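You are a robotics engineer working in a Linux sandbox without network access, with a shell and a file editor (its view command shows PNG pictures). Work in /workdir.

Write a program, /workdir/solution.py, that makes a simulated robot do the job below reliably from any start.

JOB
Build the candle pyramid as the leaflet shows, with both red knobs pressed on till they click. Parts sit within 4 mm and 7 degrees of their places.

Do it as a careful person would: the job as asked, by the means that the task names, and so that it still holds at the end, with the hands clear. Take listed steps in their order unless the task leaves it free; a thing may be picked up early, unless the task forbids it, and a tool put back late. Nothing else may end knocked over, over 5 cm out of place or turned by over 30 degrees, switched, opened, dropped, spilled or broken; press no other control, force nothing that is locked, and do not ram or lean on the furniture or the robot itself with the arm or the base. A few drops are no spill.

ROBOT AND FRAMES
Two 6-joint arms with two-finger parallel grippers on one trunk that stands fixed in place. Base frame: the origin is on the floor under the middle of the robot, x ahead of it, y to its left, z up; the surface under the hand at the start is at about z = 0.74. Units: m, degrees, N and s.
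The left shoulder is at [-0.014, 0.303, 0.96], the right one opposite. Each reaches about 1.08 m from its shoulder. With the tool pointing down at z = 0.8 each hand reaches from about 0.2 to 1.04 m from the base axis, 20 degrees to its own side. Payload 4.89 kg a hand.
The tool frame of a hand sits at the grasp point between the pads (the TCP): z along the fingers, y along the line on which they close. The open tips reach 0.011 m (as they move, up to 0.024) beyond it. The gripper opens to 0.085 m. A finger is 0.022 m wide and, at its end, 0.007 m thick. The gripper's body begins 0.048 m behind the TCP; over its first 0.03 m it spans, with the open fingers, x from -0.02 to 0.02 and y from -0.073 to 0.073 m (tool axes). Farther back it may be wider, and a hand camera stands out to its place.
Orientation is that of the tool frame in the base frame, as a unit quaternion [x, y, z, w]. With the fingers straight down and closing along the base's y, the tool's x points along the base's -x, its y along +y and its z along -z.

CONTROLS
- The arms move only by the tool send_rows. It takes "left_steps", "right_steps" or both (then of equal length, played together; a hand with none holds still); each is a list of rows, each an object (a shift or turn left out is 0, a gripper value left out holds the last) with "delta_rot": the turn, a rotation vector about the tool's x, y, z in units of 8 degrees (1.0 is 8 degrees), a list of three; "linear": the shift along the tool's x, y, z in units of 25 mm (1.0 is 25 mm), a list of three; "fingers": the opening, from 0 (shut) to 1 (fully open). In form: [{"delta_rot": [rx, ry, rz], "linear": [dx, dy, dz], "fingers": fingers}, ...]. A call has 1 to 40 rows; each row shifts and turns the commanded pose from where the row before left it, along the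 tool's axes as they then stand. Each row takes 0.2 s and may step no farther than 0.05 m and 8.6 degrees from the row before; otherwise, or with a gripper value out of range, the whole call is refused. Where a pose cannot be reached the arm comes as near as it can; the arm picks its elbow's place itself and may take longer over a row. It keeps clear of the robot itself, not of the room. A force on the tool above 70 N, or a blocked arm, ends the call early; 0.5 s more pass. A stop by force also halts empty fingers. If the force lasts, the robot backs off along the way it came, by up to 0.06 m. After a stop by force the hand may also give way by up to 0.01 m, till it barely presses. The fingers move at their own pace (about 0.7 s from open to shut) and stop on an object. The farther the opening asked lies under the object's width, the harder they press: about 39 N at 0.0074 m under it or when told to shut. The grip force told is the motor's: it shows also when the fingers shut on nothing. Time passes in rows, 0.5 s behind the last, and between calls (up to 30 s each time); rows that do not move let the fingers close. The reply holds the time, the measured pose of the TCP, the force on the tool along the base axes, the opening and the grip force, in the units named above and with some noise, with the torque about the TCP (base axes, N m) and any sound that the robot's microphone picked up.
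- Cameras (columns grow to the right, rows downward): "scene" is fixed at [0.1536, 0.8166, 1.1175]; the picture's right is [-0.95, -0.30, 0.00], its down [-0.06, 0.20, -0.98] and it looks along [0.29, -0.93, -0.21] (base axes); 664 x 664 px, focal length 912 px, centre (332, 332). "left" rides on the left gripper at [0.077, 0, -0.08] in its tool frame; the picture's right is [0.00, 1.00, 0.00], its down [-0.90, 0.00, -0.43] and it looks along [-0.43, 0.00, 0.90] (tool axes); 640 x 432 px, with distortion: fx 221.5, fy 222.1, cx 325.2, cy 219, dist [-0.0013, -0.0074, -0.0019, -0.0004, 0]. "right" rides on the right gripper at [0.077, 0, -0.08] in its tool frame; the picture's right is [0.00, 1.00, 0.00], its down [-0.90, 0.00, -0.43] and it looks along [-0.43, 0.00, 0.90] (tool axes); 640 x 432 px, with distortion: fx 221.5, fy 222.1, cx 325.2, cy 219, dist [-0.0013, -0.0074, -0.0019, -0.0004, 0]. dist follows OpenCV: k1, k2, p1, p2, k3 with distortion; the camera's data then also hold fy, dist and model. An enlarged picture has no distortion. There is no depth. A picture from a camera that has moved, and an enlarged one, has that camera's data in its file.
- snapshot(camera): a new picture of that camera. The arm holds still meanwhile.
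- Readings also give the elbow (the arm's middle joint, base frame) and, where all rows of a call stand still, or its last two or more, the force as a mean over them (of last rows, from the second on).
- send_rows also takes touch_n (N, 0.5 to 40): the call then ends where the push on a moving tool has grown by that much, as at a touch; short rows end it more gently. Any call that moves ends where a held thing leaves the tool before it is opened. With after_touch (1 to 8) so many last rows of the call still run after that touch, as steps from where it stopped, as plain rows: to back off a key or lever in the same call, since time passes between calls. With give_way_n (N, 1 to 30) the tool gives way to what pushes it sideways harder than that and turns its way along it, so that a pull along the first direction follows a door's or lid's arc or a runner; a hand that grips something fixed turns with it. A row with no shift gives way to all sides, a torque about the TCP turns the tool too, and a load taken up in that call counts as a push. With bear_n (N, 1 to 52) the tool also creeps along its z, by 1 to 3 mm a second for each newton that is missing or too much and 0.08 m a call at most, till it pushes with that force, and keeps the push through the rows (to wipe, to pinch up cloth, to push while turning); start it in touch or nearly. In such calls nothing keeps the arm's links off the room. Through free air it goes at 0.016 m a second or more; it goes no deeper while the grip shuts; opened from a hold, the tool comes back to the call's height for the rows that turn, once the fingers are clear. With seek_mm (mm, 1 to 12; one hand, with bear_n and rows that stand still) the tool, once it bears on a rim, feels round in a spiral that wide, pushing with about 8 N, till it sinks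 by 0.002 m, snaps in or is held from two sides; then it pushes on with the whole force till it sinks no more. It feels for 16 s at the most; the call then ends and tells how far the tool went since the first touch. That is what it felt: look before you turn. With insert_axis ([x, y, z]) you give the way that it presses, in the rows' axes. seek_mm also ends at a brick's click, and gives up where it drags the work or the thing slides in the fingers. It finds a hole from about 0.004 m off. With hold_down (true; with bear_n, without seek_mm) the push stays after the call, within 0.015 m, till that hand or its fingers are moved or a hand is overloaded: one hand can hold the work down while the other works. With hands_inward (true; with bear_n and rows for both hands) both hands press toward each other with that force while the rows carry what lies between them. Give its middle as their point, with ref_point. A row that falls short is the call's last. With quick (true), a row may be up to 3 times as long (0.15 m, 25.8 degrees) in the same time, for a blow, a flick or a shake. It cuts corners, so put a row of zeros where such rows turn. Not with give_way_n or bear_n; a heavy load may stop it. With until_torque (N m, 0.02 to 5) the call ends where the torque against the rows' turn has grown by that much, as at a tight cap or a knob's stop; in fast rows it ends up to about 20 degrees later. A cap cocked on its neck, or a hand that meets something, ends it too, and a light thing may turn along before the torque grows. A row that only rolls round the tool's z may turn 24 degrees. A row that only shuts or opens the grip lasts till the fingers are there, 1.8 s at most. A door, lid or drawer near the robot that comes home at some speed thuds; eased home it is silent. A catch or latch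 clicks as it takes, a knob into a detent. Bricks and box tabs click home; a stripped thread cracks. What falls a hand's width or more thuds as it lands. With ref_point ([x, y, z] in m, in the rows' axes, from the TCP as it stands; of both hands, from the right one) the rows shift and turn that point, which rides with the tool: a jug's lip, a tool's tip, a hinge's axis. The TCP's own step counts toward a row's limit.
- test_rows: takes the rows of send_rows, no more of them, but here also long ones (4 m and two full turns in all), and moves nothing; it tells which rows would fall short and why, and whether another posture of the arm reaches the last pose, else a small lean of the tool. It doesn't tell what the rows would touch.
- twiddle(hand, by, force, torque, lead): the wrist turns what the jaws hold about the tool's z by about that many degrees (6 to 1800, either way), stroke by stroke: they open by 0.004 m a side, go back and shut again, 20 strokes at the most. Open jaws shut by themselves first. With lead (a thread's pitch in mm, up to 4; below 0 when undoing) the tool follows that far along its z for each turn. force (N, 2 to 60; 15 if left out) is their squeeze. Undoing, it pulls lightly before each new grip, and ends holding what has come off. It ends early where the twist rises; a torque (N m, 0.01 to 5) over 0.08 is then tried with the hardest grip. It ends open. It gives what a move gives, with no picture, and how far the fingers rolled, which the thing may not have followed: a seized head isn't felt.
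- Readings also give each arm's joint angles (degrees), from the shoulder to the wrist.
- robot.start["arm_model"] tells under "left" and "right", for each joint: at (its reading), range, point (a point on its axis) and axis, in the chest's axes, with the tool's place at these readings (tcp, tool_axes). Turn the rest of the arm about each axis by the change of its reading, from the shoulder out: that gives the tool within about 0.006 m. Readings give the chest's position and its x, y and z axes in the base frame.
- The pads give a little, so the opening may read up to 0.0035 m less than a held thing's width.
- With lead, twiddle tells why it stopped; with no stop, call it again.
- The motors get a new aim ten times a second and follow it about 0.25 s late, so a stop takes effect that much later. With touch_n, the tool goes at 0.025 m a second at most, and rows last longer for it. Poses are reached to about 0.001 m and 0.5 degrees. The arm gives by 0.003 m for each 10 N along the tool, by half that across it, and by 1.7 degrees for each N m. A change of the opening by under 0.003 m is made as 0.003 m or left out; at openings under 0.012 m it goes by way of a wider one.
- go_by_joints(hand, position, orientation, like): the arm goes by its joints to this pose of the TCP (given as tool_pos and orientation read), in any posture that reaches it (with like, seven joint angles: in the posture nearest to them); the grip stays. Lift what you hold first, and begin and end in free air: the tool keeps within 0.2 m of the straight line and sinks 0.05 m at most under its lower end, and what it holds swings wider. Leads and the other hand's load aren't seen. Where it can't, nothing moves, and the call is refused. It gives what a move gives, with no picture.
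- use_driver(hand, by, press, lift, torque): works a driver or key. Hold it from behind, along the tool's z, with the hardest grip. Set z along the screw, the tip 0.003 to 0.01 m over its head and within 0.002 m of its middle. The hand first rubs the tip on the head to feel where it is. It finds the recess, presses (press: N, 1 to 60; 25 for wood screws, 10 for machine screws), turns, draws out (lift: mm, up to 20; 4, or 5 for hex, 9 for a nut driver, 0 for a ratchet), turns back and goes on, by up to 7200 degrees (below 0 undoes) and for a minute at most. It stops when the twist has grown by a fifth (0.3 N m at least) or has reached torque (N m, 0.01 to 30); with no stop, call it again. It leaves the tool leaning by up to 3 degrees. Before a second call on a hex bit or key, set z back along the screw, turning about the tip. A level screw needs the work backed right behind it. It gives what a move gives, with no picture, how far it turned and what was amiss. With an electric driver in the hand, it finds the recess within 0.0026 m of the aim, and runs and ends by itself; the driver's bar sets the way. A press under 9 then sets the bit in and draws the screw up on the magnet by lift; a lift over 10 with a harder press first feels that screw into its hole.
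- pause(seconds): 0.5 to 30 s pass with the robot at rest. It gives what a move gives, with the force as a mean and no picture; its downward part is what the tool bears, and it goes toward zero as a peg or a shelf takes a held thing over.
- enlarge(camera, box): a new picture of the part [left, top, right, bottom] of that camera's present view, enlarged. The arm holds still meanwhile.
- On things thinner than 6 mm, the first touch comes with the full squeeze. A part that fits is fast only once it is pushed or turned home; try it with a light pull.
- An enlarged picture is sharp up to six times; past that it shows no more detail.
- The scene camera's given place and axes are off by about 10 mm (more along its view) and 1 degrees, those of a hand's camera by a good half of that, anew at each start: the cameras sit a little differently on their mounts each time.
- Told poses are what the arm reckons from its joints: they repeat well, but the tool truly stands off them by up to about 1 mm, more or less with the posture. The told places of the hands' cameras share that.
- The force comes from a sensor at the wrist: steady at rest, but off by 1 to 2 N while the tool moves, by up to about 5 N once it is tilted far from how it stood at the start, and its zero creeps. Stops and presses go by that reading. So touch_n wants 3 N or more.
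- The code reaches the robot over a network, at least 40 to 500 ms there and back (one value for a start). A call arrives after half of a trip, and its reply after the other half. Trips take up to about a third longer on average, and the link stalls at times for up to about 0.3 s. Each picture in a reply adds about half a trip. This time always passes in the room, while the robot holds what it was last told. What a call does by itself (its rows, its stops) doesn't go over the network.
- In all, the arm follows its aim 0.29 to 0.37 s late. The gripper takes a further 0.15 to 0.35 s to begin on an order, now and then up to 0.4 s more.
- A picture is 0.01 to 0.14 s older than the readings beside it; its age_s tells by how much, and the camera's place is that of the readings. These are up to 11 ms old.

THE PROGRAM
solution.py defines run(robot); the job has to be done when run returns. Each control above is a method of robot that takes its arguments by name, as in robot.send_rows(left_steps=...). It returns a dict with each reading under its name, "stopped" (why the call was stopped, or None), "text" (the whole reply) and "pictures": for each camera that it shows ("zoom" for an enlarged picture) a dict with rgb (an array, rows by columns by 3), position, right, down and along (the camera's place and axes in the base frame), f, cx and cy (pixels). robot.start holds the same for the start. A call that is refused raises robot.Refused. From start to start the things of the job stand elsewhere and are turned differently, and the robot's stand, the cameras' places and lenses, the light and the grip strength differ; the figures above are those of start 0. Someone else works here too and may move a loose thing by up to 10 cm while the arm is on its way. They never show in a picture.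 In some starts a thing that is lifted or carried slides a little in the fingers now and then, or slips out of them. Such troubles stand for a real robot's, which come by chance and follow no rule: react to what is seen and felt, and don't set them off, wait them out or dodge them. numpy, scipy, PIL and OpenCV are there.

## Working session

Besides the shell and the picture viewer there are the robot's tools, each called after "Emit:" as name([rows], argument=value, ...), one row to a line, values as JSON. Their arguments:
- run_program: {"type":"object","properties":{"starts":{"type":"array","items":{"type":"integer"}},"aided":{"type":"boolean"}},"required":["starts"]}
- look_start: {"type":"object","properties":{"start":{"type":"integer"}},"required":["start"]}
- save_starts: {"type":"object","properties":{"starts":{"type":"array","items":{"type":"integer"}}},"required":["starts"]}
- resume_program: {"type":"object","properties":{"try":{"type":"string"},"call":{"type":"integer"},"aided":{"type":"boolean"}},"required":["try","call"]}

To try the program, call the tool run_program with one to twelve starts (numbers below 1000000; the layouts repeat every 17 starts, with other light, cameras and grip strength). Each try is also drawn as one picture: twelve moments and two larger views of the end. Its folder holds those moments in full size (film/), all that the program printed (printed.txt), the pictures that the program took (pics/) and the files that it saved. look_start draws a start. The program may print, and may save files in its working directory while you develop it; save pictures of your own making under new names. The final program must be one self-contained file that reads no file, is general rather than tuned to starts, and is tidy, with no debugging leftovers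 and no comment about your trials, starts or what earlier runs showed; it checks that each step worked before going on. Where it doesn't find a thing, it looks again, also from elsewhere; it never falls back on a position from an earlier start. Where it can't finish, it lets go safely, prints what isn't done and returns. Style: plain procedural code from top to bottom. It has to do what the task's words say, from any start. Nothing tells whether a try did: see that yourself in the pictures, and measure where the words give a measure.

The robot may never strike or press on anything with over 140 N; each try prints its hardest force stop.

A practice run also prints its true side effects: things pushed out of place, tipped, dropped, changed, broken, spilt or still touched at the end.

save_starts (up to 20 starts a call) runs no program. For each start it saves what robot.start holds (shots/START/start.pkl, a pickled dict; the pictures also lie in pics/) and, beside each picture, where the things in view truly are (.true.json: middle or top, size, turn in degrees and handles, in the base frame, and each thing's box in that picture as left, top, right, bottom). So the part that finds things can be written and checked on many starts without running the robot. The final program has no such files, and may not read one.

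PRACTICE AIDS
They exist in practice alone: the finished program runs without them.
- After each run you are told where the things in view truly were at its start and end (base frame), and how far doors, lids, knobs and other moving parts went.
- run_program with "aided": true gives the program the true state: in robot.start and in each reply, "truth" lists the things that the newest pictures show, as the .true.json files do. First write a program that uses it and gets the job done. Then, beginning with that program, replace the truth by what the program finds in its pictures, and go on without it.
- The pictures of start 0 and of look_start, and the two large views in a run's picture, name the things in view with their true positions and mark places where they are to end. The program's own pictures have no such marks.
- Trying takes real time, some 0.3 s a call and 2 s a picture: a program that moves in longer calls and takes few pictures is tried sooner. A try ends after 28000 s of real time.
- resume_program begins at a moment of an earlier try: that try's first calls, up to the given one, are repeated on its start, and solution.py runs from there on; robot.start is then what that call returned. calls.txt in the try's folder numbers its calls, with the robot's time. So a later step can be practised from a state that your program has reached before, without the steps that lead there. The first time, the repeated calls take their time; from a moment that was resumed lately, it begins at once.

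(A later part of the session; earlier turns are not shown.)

Emit:
run_program(starts=[334,336,338,339,341,342], aided=true)

```text
start 334: the program ran to its end; ended at 1589 s after 920 calls; force stops 0; side effects: none; picture: runs/063_start334/film.png
truly, at the start (base frame, m): pyramid base middle [0.746, 0.06, 0.751], turned 56.0 degrees; thin candle middle [0.484, 0.216, 0.778], turned -57.0 degrees; thin candle middle [0.523, 0.157, 0.778], turned -57.0 degrees; thin candle middle [0.531, 0.247, 0.778], turned -57.0 degrees; thin candle middle [0.57, 0.188, 0.778], turned -57.0 degrees; turned pillar middle [0.565, 0.299, 0.814], turned -57.0 degrees; turned pillar middle [0.631, 0.199, 0.814], turned -57.0 degrees; wooden tree middle [0.567, 0.066, 0.751], turned 32.0 degrees; wooden snowman middle [0.374, 0.109, 0.751], turned -51.0 degrees; thin spindle middle [0.598, 0.249, 0.817], turned -57.0 degrees; white turntable middle [0.827, -0.141, 0.767], turned -45.0 degrees; green beam middle [0.797, -0.228, 0.764], turned -45.0 degrees; vane wheel middle [1.044, -0.199, 0.778], turned -128.0 degrees; round knob middle [0.955, -0.1, 0.768], turned -23.0 degrees; round knob middle [0.873, -0.32, 0.768], turned -139.0 degrees; green t-shirt middle [0.685, 0.416, 0.775], its own corners (two of the hem, then the upper outer ends) [[0.631, 0.332, 0.742], [0.705, 0.386, 0.741], [0.786, 0.417, 0.741], [0.592, 0.461, 0.741]], the middle of its top edge [0.726, 0.512, 0.748], 22% lying open
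truly, at the end (base frame, m): pyramid base middle [0.744, 0.06, 0.751], turned 57.0 degrees; thin candle middle [0.758, -0.01, 0.781], turned -87.0 degrees; thin candle middle [0.729, 0.13, 0.781], turned -48.0 degrees; thin candle middle [0.814, 0.075, 0.781], turned -64.0 degrees; thin candle middle [0.673, 0.045, 0.781], turned -87.0 degrees; turned pillar middle [0.782, 0.119, 0.816], turned -57.0 degrees; turned pillar middle [0.705, 0.001, 0.816], turned -87.0 degrees; wooden tree middle [0.717, 0.079, 0.791], turned 94.0 degrees; wooden snowman middle [0.77, 0.041, 0.791], turned 152.0 degrees; thin spindle middle [0.688, 0.044, 0.77], turned 45.0 degrees; white turntable middle [0.744, 0.06, 0.771], turned 54.0 degrees; green beam middle [0.797, -0.228, 0.764], turned -45.0 degrees; vane wheel middle [1.044, -0.199, 0.778], turned -128.0 degrees; round knob middle [0.955, -0.1, 0.768], turned -23.0 degrees; round knob middle [0.873, -0.32, 0.768], turned -139.0 degrees; green t-shirt middle [0.685, 0.416, 0.775], its own corners (two of the hem, then the upper outer ends) [[0.631, 0.332, 0.742], [0.705, 0.386, 0.741], [0.786, 0.417, 0.741], [0.592, 0.461, 0.741]], the middle of its top edge [0.726, 0.512, 0.748], 22% lying open
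Setback: the spindle slipped out of the fingers.
Setback: the fingers did not get round the spindle.
Setback: the fingers did not get round the spindle.
Setback: the fingers did not get round the spindle.
Setback: the fingers did not get round the spindle.
Setback: the fingers did not get round the spindle.
Not done: spindle not in place, beam not in place, knob not in place, knob not in place, wheel not in place.

start 336: the program ran to its end; ended at 2513 s after 1560 calls; force stops 0; side effects: none; picture: runs/063_start336/film.png
truly, at the start (base frame, m): pyramid base middle [0.483, -0.324, 0.751], turned 46.0 degrees; thin candle middle [0.427, -0.048, 0.778], turned -85.0 degrees; thin candle middle [0.433, -0.117, 0.778], turned -85.0 degrees; thin candle middle [0.483, -0.043, 0.778], turned -85.0 degrees; thin candle middle [0.489, -0.113, 0.778], turned -85.0 degrees; turned pillar middle [0.538, -0.014, 0.814], turned -85.0 degrees; turned pillar middle [0.547, -0.133, 0.814], turned -85.0 degrees; wooden tree middle [0.37, -0.052, 0.778], turned -85.0 degrees; wooden snowman middle [0.376, -0.122, 0.777], turned -85.0 degrees; thin spindle middle [0.542, -0.073, 0.817], turned -85.0 degrees; white turntable middle [0.435, -0.535, 0.767], turned -90.0 degrees; green beam middle [0.352, -0.575, 0.764], turned -90.0 degrees; vane wheel middle [0.523, -0.652, 0.778], turned -90.0 degrees; round knob middle [0.415, -0.658, 0.768], turned -15.0 degrees; round knob middle [0.356, -0.711, 0.768], turned 115.0 degrees; large peg board middle [0.47, -0.605, 0.749], turned -90.0 degrees
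truly, at the end (base frame, m): pyramid base middle [0.482, -0.325, 0.751], turned 52.0 degrees; thin candle middle [0.49, -0.397, 0.781], turned -135.0 degrees; thin candle middle [0.553, -0.317, 0.781], turned -97.0 degrees; thin candle middle [0.41, -0.334, 0.781], turned -120.0 degrees; thin candle middle [0.473, -0.254, 0.781], turned -82.0 degrees; turned pillar middle [0.438, -0.381, 0.816], turned -132.0 degrees; turned pillar middle [0.525, -0.27, 0.816], turned -66.0 degrees; wooden tree middle [0.457, -0.305, 0.791], turned -79.0 degrees; wooden snowman middle [0.507, -0.347, 0.791], turned 35.0 degrees; thin spindle middle [0.482, -0.326, 0.841], turned -76.0 degrees; white turntable middle [0.482, -0.326, 0.771], turned -130.0 degrees; green beam middle [0.482, -0.326, 0.866], turned 52.0 degrees; vane wheel middle [0.523, -0.652, 0.778], turned -90.0 degrees; round knob middle [0.525, -0.27, 0.884], turned 53.0 degrees; round knob middle [0.438, -0.38, 0.883], turned 151.0 degrees; large peg board middle [0.47, -0.605, 0.749], turned -90.0 degrees
Setback: the beam slipped out of the fingers.
Setback: the tree cannot be put in as it lies in the fingers.
Setback: the snowman is not where it was.
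Setback: the snowman is not where it was.
Setback: the snowman is not in its seat.
Setback: the knob is not where it was.
Setback: the knob slipped out of the fingers.
Setback: no knob was found.
Setback: no knob was found.
Setback: no knob was found.
Setback: no knob was found.
Setback: no knob was found.
Not done: knob not in place, wheel not in place.

start 338: the simulator could not run this start; take another

start 339: the simulator could not run this start; take another

start 341: the simulator could not run this start; take another

start 342: the program ran to its end; ended at 1630 s after 1009 calls; force stops 0; side effects: pyramid knob1 on the floor; picture: runs/063_start342/film.png
truly, at the start (base frame, m): pyramid base middle [0.729, 0.023, 0.751], turned -48.0 degrees; thin candle middle [0.521, 0.175, 0.778], turned -45.0 degrees; thin candle middle [0.571, 0.125, 0.778], turned -45.0 degrees; thin candle middle [0.561, 0.214, 0.778], turned -45.0 degrees; thin candle middle [0.61, 0.165, 0.778], turned -45.0 degrees; turned pillar middle [0.583, 0.272, 0.814], turned -45.0 degrees; turned pillar middle [0.668, 0.187, 0.814], turned -45.0 degrees; wooden tree middle [0.497, 0.008, 0.751], turned -58.0 degrees; wooden snowman middle [0.664, 0.111, 0.758], turned 53.0 degrees; thin spindle middle [0.626, 0.23, 0.817], turned -45.0 degrees; white turntable middle [0.865, -0.159, 0.767], turned -38.0 degrees; green beam middle [0.845, -0.248, 0.764], turned -38.0 degrees; vane wheel middle [1.057, -0.205, 0.778], turned 145.0 degrees; round knob middle [0.926, -0.251, 0.768], turned 142.0 degrees; round knob middle [0.953, -0.282, 0.768], turned -46.0 degrees; green t-shirt middle [0.72, 0.381, 0.775], its own corners (two of the hem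, then the upper outer ends) [[0.667, 0.297, 0.742], [0.74, 0.35, 0.741], [0.821, 0.382, 0.741], [0.627, 0.426, 0.741]], the middle of its top edge [0.762, 0.477, 0.748], 22% lying open
truly, at the end (base frame, m): pyramid base middle [0.729, 0.022, 0.751], turned -48.0 degrees; thin candle middle [0.732, 0.094, 0.781], turned -37.0 degrees; thin candle middle [0.8, 0.018, 0.781], turned -36.0 degrees; thin candle middle [0.657, 0.027, 0.781], turned -51.0 degrees; thin candle middle [0.724, -0.05, 0.781], turned -51.0 degrees; turned pillar middle [0.776, -0.03, 0.816], turned -51.0 degrees; turned pillar middle [0.682, 0.074, 0.816], turned 110.0 degrees; wooden tree middle [0.702, 0.001, 0.791], turned 143.0 degrees; wooden snowman middle [0.754, 0.042, 0.791], turned -37.0 degrees; thin spindle middle [0.728, 0.022, 0.841], turned -67.0 degrees; white turntable middle [0.729, 0.022, 0.771], turned -52.0 degrees; green beam middle [0.728, 0.022, 0.866], turned -48.0 degrees; vane wheel middle [1.057, -0.205, 0.778], turned 145.0 degrees; round knob middle [0.776, -0.03, 0.883], turned 153.0 degrees; round knob middle [0.341, -0.637, 0.01], turned -88.0 degrees
Setback: the turntable slipped out of the fingers.
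Setback: the pillar slipped out of the fingers.
Setback: the knob slipped out of the fingers.
Setback: no knob was found.
Setback: no knob was found.
Setback: no knob was found.
Setback: no knob was found.
Setback: no knob was found.
Not done: knob not in place, wheel not in place.
```

```bash
cd /workdir/dev && ls -la && wc -l [a-k]_*.py dev.py && cat build.sh && ls ../runs | tail -20
```

```text
total 356
drwxr-xr-x  3 agent agent  4096 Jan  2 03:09 .
drwxr-xr-x 10 agent agent  4096 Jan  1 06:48 ..
-rw-r--r--  1 agent agent  2763 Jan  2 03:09 a_head.py
-rw-r--r--  1 agent agent  9669 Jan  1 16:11 b_shapes.py
-rwxr-xr-x  1 agent agent   131 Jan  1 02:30 build.sh
-rw-r--r--  1 agent agent  8509 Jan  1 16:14 c_arm.py
-rw-r--r--  1 agent agent  9452 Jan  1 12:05 d_see.py
-rw-r--r--  1 agent agent  2864 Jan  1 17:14 dev.py
-rw-r--r--  1 agent agent   715 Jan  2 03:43 drop.py
-rw-r--r--  1 agent agent 21849 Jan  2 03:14 e_find.py
-rw-r--r--  1 agent agent   655 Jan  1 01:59 ex4.py
-rw-r--r--  1 agent agent  1748 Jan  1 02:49 ex5.py
-rw-r--r--  1 agent agent 17173 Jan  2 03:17 f_plan.py
-rw-r--r--  1 agent agent  5844 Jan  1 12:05 g_start.py
-rw-r--r--  1 agent agent  6437 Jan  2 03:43 h_work.py
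-rw-r--r--  1 agent agent 12281 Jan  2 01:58 i_hands.py
-rw-r--r--  1 agent agent 13333 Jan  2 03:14 j_build.py
-rw-r--r--  1 agent agent  1109 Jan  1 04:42 lint.py
-rw-r--r--  1 agent agent  1637 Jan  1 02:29 o1.txt
-rw-r--r--  1 agent agent  1465 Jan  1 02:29 o2.txt
-rw-r--r--  1 agent agent  5312 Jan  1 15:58 off.py
drwxr-xr-x  2 agent agent  4096 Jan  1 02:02 old
-rw-r--r--  1 agent agent   481 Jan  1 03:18 ov.py
-rw-r--r--  1 agent agent  1303 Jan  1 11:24 peek.py
-rwxr-xr-x  1 agent agent   382 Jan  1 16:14 resume.sh
-rwxr-xr-x  1 agent agent   277 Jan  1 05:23 show.sh
-rw-r--r--  1 agent agent   460 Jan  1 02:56 sub.py
-rw-r--r--  1 agent agent  1140 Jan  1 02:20 t10.py
-rw-r--r--  1 agent agent  1459 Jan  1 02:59 t11.py
-rw-r--r--  1 agent agent   689 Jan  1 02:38 t12.py
-rw-r--r--  1 agent agent   728 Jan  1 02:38 t13.py
-rw-r--r--  1 agent agent   863 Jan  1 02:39 t14.py
-rw-r--r--  1 agent agent   208 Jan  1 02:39 t15.py
-rw-r--r--  1 agent agent   392 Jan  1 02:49 t16.py
-rw-r--r--  1 agent agent  1624 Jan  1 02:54 t17.py
-rw-r--r--  1 agent agent  1126 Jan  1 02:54 t18.py
-rw-r--r--  1 agent agent  3021 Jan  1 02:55 t19.py
-rw-r--r--  1 agent agent  1808 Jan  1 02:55 t20.py
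-rw-r--r--  1 agent agent   251 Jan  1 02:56 t21.py
-rw-r--r--  1 agent agent  1332 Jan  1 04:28 t22.py
-rw-r--r--  1 agent agent  1581 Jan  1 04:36 t23.py
-rw-r--r--  1 agent agent   718 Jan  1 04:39 t24.py
-rw-r--r--  1 agent agent   565 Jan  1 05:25 t25.py
-rw-r--r--  1 agent agent  1374 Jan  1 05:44 t26.py
-rw-r--r--  1 agent agent   569 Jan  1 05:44 t27.py
-rw-r--r--  1 agent agent   915 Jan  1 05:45 t28.py
-rw-r--r--  1 agent agent   900 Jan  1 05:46 t29.py
-rw-r--r--  1 agent agent   512 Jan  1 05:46 t30.py
-rw-r--r--  1 agent agent  1622 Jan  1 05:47 t31.py
-rw-r--r--  1 agent agent   886 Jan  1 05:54 t32.py
-rw-r--r--  1 agent agent  1428 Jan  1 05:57 t33.py
-rw-r--r--  1 agent agent  1162 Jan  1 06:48 t40.py
-rw-r--r--  1 agent agent   506 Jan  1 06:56 t41.py
-rw-r--r--  1 agent agent   816 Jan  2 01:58 t42.py
-rw-r--r--  1 agent agent   765 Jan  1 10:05 t43.py
-rw-r--r--  1 agent agent   913 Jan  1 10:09 t44.py
-rw-r--r--  1 agent agent   349 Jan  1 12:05 t45.py
-rw-r--r--  1 agent agent   989 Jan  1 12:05 t46.py
-rw-r--r--  1 agent agent  1046 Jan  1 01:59 t5.py
-rw-r--r--  1 agent agent  1416 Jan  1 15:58 t50.py
-rw-r--r--  1 agent agent  1321 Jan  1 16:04 t51.py
-rw-r--r--  1 agent agent   868 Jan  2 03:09 t52.py
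-rw-r--r--  1 agent agent   559 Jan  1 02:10 t6.py
-rw-r--r--  1 agent agent   535 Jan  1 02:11 t7.py
-rw-r--r--  1 agent agent   797 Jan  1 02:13 t8.py
-rw-r--r--  1 agent agent  1151 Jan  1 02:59 t9.py
   104 a_head.py
   175 b_shapes.py
   171 c_arm.py
   167 d_see.py
   372 e_find.py
   301 f_plan.py
   108 g_start.py
   106 h_work.py
   237 i_hands.py
   285 j_build.py
    52 dev.py
  2078 total
#!/bin/bash
cd /workdir/dev
cat [a-k]_*.py dev.py $@ > ../solution.py
python3 -m py_compile ../solution.py && wc -l ../solution.py
055_start309
056_start309
057_start309
058_start307
059_start309
060_start309
061_start313
061_start315
062_start317
062_start319
062_start321
062_start322
062_start324
062_start325
063_start334
063_start336
063_start338
063_start339
063_start341
063_start342
```

```bash
cd /workdir/dev && cat j_build.py
```

```text
# ---------------------------------------------------------------- building

# The seats in the leaflet's order: what goes there, what it goes into or onto, its place (on the turntable, or else on
# the base) and how deep it goes (mm).
SEATS = [(('turntable',), 'base', (0, 0, -8), 10),
         *[(FIGURES, 'turntable', (x, y, 12), 7) for x, y in NICHES],
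         *[(('candle',), 'base', (x, y, -11), 12.4) for x, y in CUPS],
         *[(('pillar',), 'base', (x, y, -10), 10) for x, y in POSTS],
         (('spindle',), 'turntable', (0, 0, 19), 20),
         (('beam',), 'pillar', (0, 0, 100), 22),
         *[(('knob',), 'pillar', (x, y, 112), 10) for x, y in POSTS],
         (('wheel',), 'spindle', (0, 0, 137), 14)]
# The parts that may need a push, with the height of their tops (mm).
TIGHT = {'candle': 63, 'pillar': 132, 'spindle': 140, 'knob': 21}


def open_seats():
    return [seat for seat in SEATS if all(part['seat'] != seat for part in built())]


def pose_of(seat):
    _, host, spot, _ = seat
    pose = built(host)[0]['pose'] if host == 'turntable' and built(host) else raised(world['base'], -0.008 * (host == 'turntable'))
    return frame(carry(pose, np.multiply(spot, MM)), turn(Z, heading(pose[:3, 0])))


def home_of(part):
    """The pose in its seat that is nearest to a part's present one."""
    seat = pose_of(part['seat'])
    off = heading(part['pose'][:3, 0]) - heading(seat[:3, 0])
    return spun(seat, off - wrap(off, PERIOD[part['kind']]) if part['kind'] in PERIOD else off)


def errors_of(part):
    """How far a part's middle is beside and above its place (mm), and how far the part is turned from it (degrees)."""
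    home, middle = home_of(part), middle_of(part['kind'])
    x, y, z = (carry(part['pose'], middle) - carry(home, middle)) / MM
    return np.hypot(x, y), z, np.degrees(Rotation.from_matrix((inv(home) @ part['pose'])[:3, :3]).magnitude())


def sits_well(part):
    aside, above, turned = errors_of(part)
    return aside < 2.7 and abs(above) < 2.5 and turned < 4.5


def measure_seat(robot, hand, near, seat):
    """Looks at what a seat is in or on, and gives the seat's pose."""
    host, depth, target = seat[1], seat[3] * MM, pose_of(seat)
    if host == 'base':
        measure_base(robot, hand, near, target[:3, 3] + depth * Z)
        return pose_of(seat)
    if host == 'turntable':
        if not inspect(robot, hand, near, built(host)[0], 1.5):
            raise Trouble('the turntable is not where it was')
        return pose_of(seat)
    rods = built('pillar') if seat[0] == ('beam',) else [min(built(host), key=lambda rod: apart(rod['pose'], target))]
    tops = [measure_top(robot, hand, near, rod) for rod in rods]
    off = wrap(heading(tops[0] - tops[1]) - heading(target[:3, 0]), 180) if len(tops) == 2 else 0
    return spun(frame(np.mean(tops, 0) - depth * Z, target[:3, :3]), off)


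def line_up(robot, part, seat):
    """Carries the held part over its seat and measures both; gives the stages of the way in as poses and depths, and the turn."""
    hand, kind, depth = part['hand'], part['kind'], seat[3] * MM
    for _ in range(3):
        turned = choose_turn(part, pose_of(seat), depth)
        over = within_reach(hand, raised(spun(pose_of(seat), turned) @ inv(part['grip']), depth + (0.05 if kind == 'beam' else 0.02)))
        fly(robot, hand, over)
        target = spun(measure_seat(robot, hand, over, seat), turned)
        stages = [(target, depth)]
        if kind == 'beam':
            stages.insert(0, (frame(measure_top(robot, hand, over, built('spindle')[0]) - 0.010 * Z, target[:3, :3]), 0.010))
        fly(robot, hand, over)
        if not measure_grip(robot, hand, part):
            raise Trouble(f'the {kind} cannot be made out in the fingers')
        if placing_risk(part, target, depth, 0.005, obstacles(), cKDTree(world['cloth'])) < np.inf:
            return stages, turned
    raise Trouble(f'there is no room to put the {kind} in')


def place(robot, part, seat):
    """Puts the held part into its seat and lets go."""
    for _ in range(2):
        stages, turned = line_up(robot, part, seat)
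        if all(insert(robot, part, *stage) for stage in stages):
            break
    else:
        raise Trouble(f"the {part['kind']} does not go in")
    target, depth = stages[-1]
    part.update(seat=seat, floor=target[2, 3] + depth * (part['kind'] in SUNK), clicked=clicked(), pressed=0, righted=0)
    let_go(robot, part)
    part['pose'] = spun(target, -turned)


def straighten(robot, hand, part):
    """Grips a part that is askew in its seat and sets it right."""
    plan, floor, home = choose_grasp(part, part['pose'], 0, hands=[hand]), part['floor'], home_of(part)
    part['righted'] += 1
    if not plan:
        return
    seize(robot, part, plan)
    part['floor'] = floor
    measure_grip(robot, hand, part)
    seat, idle = part.pop('seat'), push(hand, 0)
    go(robot, hand, raised(home @ inv(part['grip']), max(0, (part['pose'] - home)[2, 3])), step=0.002, rest=2, touch_n=15)
    if part['kind'] in FIGURES:
        dip(robot, part, home, seat[3] * MM, idle)
    else:
        lower(robot, part, home, idle)
    let_go(robot, part)
    part.update(seat=seat, pose=home)


def follow_turntable(part):
    """Keeps the turntable and the figures on it together, after one of them has been measured."""
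    if part['kind'] in FIGURES:
        turntable, spot = built('turntable')[0], part['seat'][2]
        x, y, z = carry(inv(turntable['pose']), part['pose'][:3, 3]) / MM
        off = wrap(heading((x, y)) - heading(spot))
        if 5 < abs(off) < 60 and abs(np.hypot(x, y) - np.hypot(*spot[:2])) < 3 and abs(z - spot[2]) < 2.5 + 0.2 * min(tilt(part['pose']), 20):
            turntable['pose'] = spun(turntable['pose'], off)
    for figure in built(*FIGURES):
        if figure is not part:
            figure['pose'] = home_of(figure)


def secure(robot, hand, part):
    """Looks how a part sits in its seat, and presses it home or sets it right as long as there is need and hope."""
    kind = part['kind']
    while True:
        near = command[hand] if apart(command[hand], part['pose']) < 0.05 else lookout(hand, part)
        there = inspect(robot, hand, near, part, 2)
        if kind in ('turntable', *FIGURES):
            follow_turntable(part)
        aside, above, turned = errors_of(part)
        log('  seated', kind, there, aside, above, turned, part['clicked'])
        if not there or apart(part['pose'], home_of(part)) > 0.005 or above > part['seat'][3] - 1 or tilt(part['pose']) > 20:
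            del part['seat']
            if not there:
                forget(part)
            raise Trouble(f'the {kind} is not in its seat')
        if kind in TIGHT and aside < 2.7 and part['pressed'] < 2 and (above > 2 or kind == 'knob' and not part['clicked']):
            push_home(robot, hand, part)
        elif not sits_well(part) and part['righted'] < 3:
            straighten(robot, hand, part)
        else:
            return


def review(robot):
    """Looks at all that is built from three sides, sees to the parts that do not sit well, and gives the views."""
    hand = min(HANDS, key=lambda hand: np.linalg.norm(world['base'][:3, 3] - shoulder[hand]))
    make_room(robot, hand)
    views = list(round_base(robot, hand, ((-90, 0, 0.26, 0), (0, 20, 0.28, 0), (90, 0, 0.26, 0))))
    views = [dict(view, near=depth_map(view, built())) for view in views]
    pose, share = fit(slabs()[0], views, (2, 2, 1, 0.15, 0.15, 1))
    log('review', [v['n'] for v in views], share, (pose - world['base'])[:3, 3] / MM)
    if share < 0.4:
        raise Trouble('the base is not where it was')
    move_base(pose)
    for part in built('wheel') or sorted(built(), key=lambda part: (part['kind'] not in FIGURES, SEATS.index(part['seat']))):
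        others = [thing for thing in parts if thing is not part]
        pose, share = refit(part, [dict(view, near=depth_map(view, others)) for view in views], 2)
        log('  review', part['kind'], share, np.array(errors_of(dict(part, pose=pose))))
        if share < 0.45 or not sits_well(dict(part, pose=pose)) or part['kind'] == 'knob' and not (part['clicked'] or part['pressed'] > 1):
            try:
                secure(robot, hand, part)
            except Trouble:
                if 'seat' in part:
                    raise
    return views


def choose_way(part, seat):
    """The plan for a part, and the resting place that it leads to if the part has to be gripped anew."""
    target, depth = pose_of(seat), seat[3] * MM
    plan = choose_grasp(part, target, depth) if seat == open_seats()[0] else None
    cost = plan['cost'] + 4 * (part['kind'] == 'knob' and tilt(part['pose']) > 20) if plan else np.inf
    rest, relay = choose_relay(part, target, depth, cost + 0.5) if cost > 3.4 + 0.8 * part.get('relaid', 0) else (None, None)
    return (rest, relay) if relay else (None, plan)


def size_up(robot, part, seat):
    """Looks at a loose part with the hand that is to take it; gives what choose_way gives."""
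    looked = []
    while True:
        rest, plan = choose_way(part, seat)
        hand = plan['hand'] if plan else min(HANDS, key=lambda hand: np.linalg.norm(part['pose'][:3, 3] - shoulder[hand]))
        log(part['kind'], seat[2], hand, plan and ('slant', round(angle_between(plan['grip'][:3, 2], -Z)), 'wide', round(plan['width'] / MM), 'firm', round(plan['firm'], 1), 'cost', round(plan['cost'], 2)), 'relay' * (rest is not None))
        make_room(robot, hand)
        if hand in looked:
            return rest, plan
        looked.append(hand)
        if abs(reading[hand]['width'] - 0.06) > 0.01:
            set_fingers(robot, hand, 0.06)
        near = within_reach(hand, raised(plan['pick'], plan['rise'] + 0.01)) if plan else lookout(hand, part)
        if not inspect(robot, hand, near, part, 4):
            mistaken.append(part)
            raise Trouble(f"the {part['kind']} is not where it was")


def fetch(robot, seat):
    """Takes a part that has fallen onto the base, or else the easiest for a seat; gives it, and the place to lay it if it cannot go in yet."""
    def ease(part):
        plan = choose_grasp(part, pose_of(seat), seat[3] * MM)
        return part['kind'] == 'tree', plan['cost'] if plan else np.inf
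    loose = [part for part in parts if 'seat' not in part]
    strays = [part for part in loose if apart(part['pose'] @ frame(middle_of(part['kind'])), world['base']) < 0.095]
    choice = [part for part in loose if part['kind'] in seat[0]]
    if not choice:
        raise Trouble(f"no {' or '.join(seat[0])} was found")
    part = strays[0] if strays else min(choice, key=ease)
    seat = next(seat for seat in open_seats() if part['kind'] in seat[0])
    for nudges in itertools.count():
        rest, plan = size_up(robot, part, seat)
        if plan and (plan['cost'] < 7 or nudges > 1 or not choose_nudge(part)):
            break
        if nudges == 4:
            raise Trouble(f"the {part['kind']} cannot be taken")
        nudge(robot, part)
    failed.append((part['kind'], plan['hand'], plan['pick']))
    seize(robot, part, plan)
    go(robot, plan['hand'], raised(plan['pick'], plan['rise']), step=0.008)
    return part, rest


def fill(robot, seat):
    """Does the next step toward filling a seat."""
    part, rest = fetch(robot, seat)
    hand = part['hand']
    if rest is not None:
        set_down(robot, part, [spun(rest, part['turned'])])
    else:
        place(robot, part, seat)
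        for placed in [part] + [figure for figure in built(*FIGURES) if figure is not part and part['kind'] in FIGURES]:
            secure(robot, hand, placed)
    failed.pop()
    if world.pop('thud', False):
        raise Trouble('something was heard to fall')


def take_stock(robot, attempt):
    """Frees both hands, checks what is built, and finds all other parts."""
    for hand in HANDS:
        free_hand(robot, hand)
    world.pop('thud', None)
    views = survey(robot, attempt)
    close = review(robot) if built() else []
    parts[:] = built()
    find_all([sifted(view) for view in views], close)


def finish(robot):
    """Puts down what a hand still holds, and takes both hands clear."""
    for hand in HANDS:
        try:
            free_hand(robot, hand)
            park(robot, hand)
        except (Trouble, robot.Refused) as trouble:
            print(f'The {hand} hand could not be put away: {trouble}.')


def run(robot):
    wake(robot)
    setbacks = []
    while len(setbacks) < 20 and setbacks.count(len(built())) < 6:
        try:
            take_stock(robot, len(setbacks))
            while open_seats():
                checkpoint()
                if open_seats()[0][0] in (('spindle',), ('wheel',)):
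                    review(robot)
                fill(robot, open_seats()[0])
            break
        except (Trouble, robot.Refused) as trouble:
            log('TROUBLE', trouble)
            print(f'Setback: {trouble}.')
            setbacks.append(len(built()))
    finish(robot)
    undone = [' or '.join(seat[0]) + ' not in place' for seat in open_seats()]
    undone += [part['kind'] + ' askew' for part in built() if not sits_well(part)]
    undone += ['no click heard from a knob' for part in built('knob') if not part['clicked']]
    print('Not done: ' + ', '.join(undone) + '.' if undone else 'The pyramid is built.')
```

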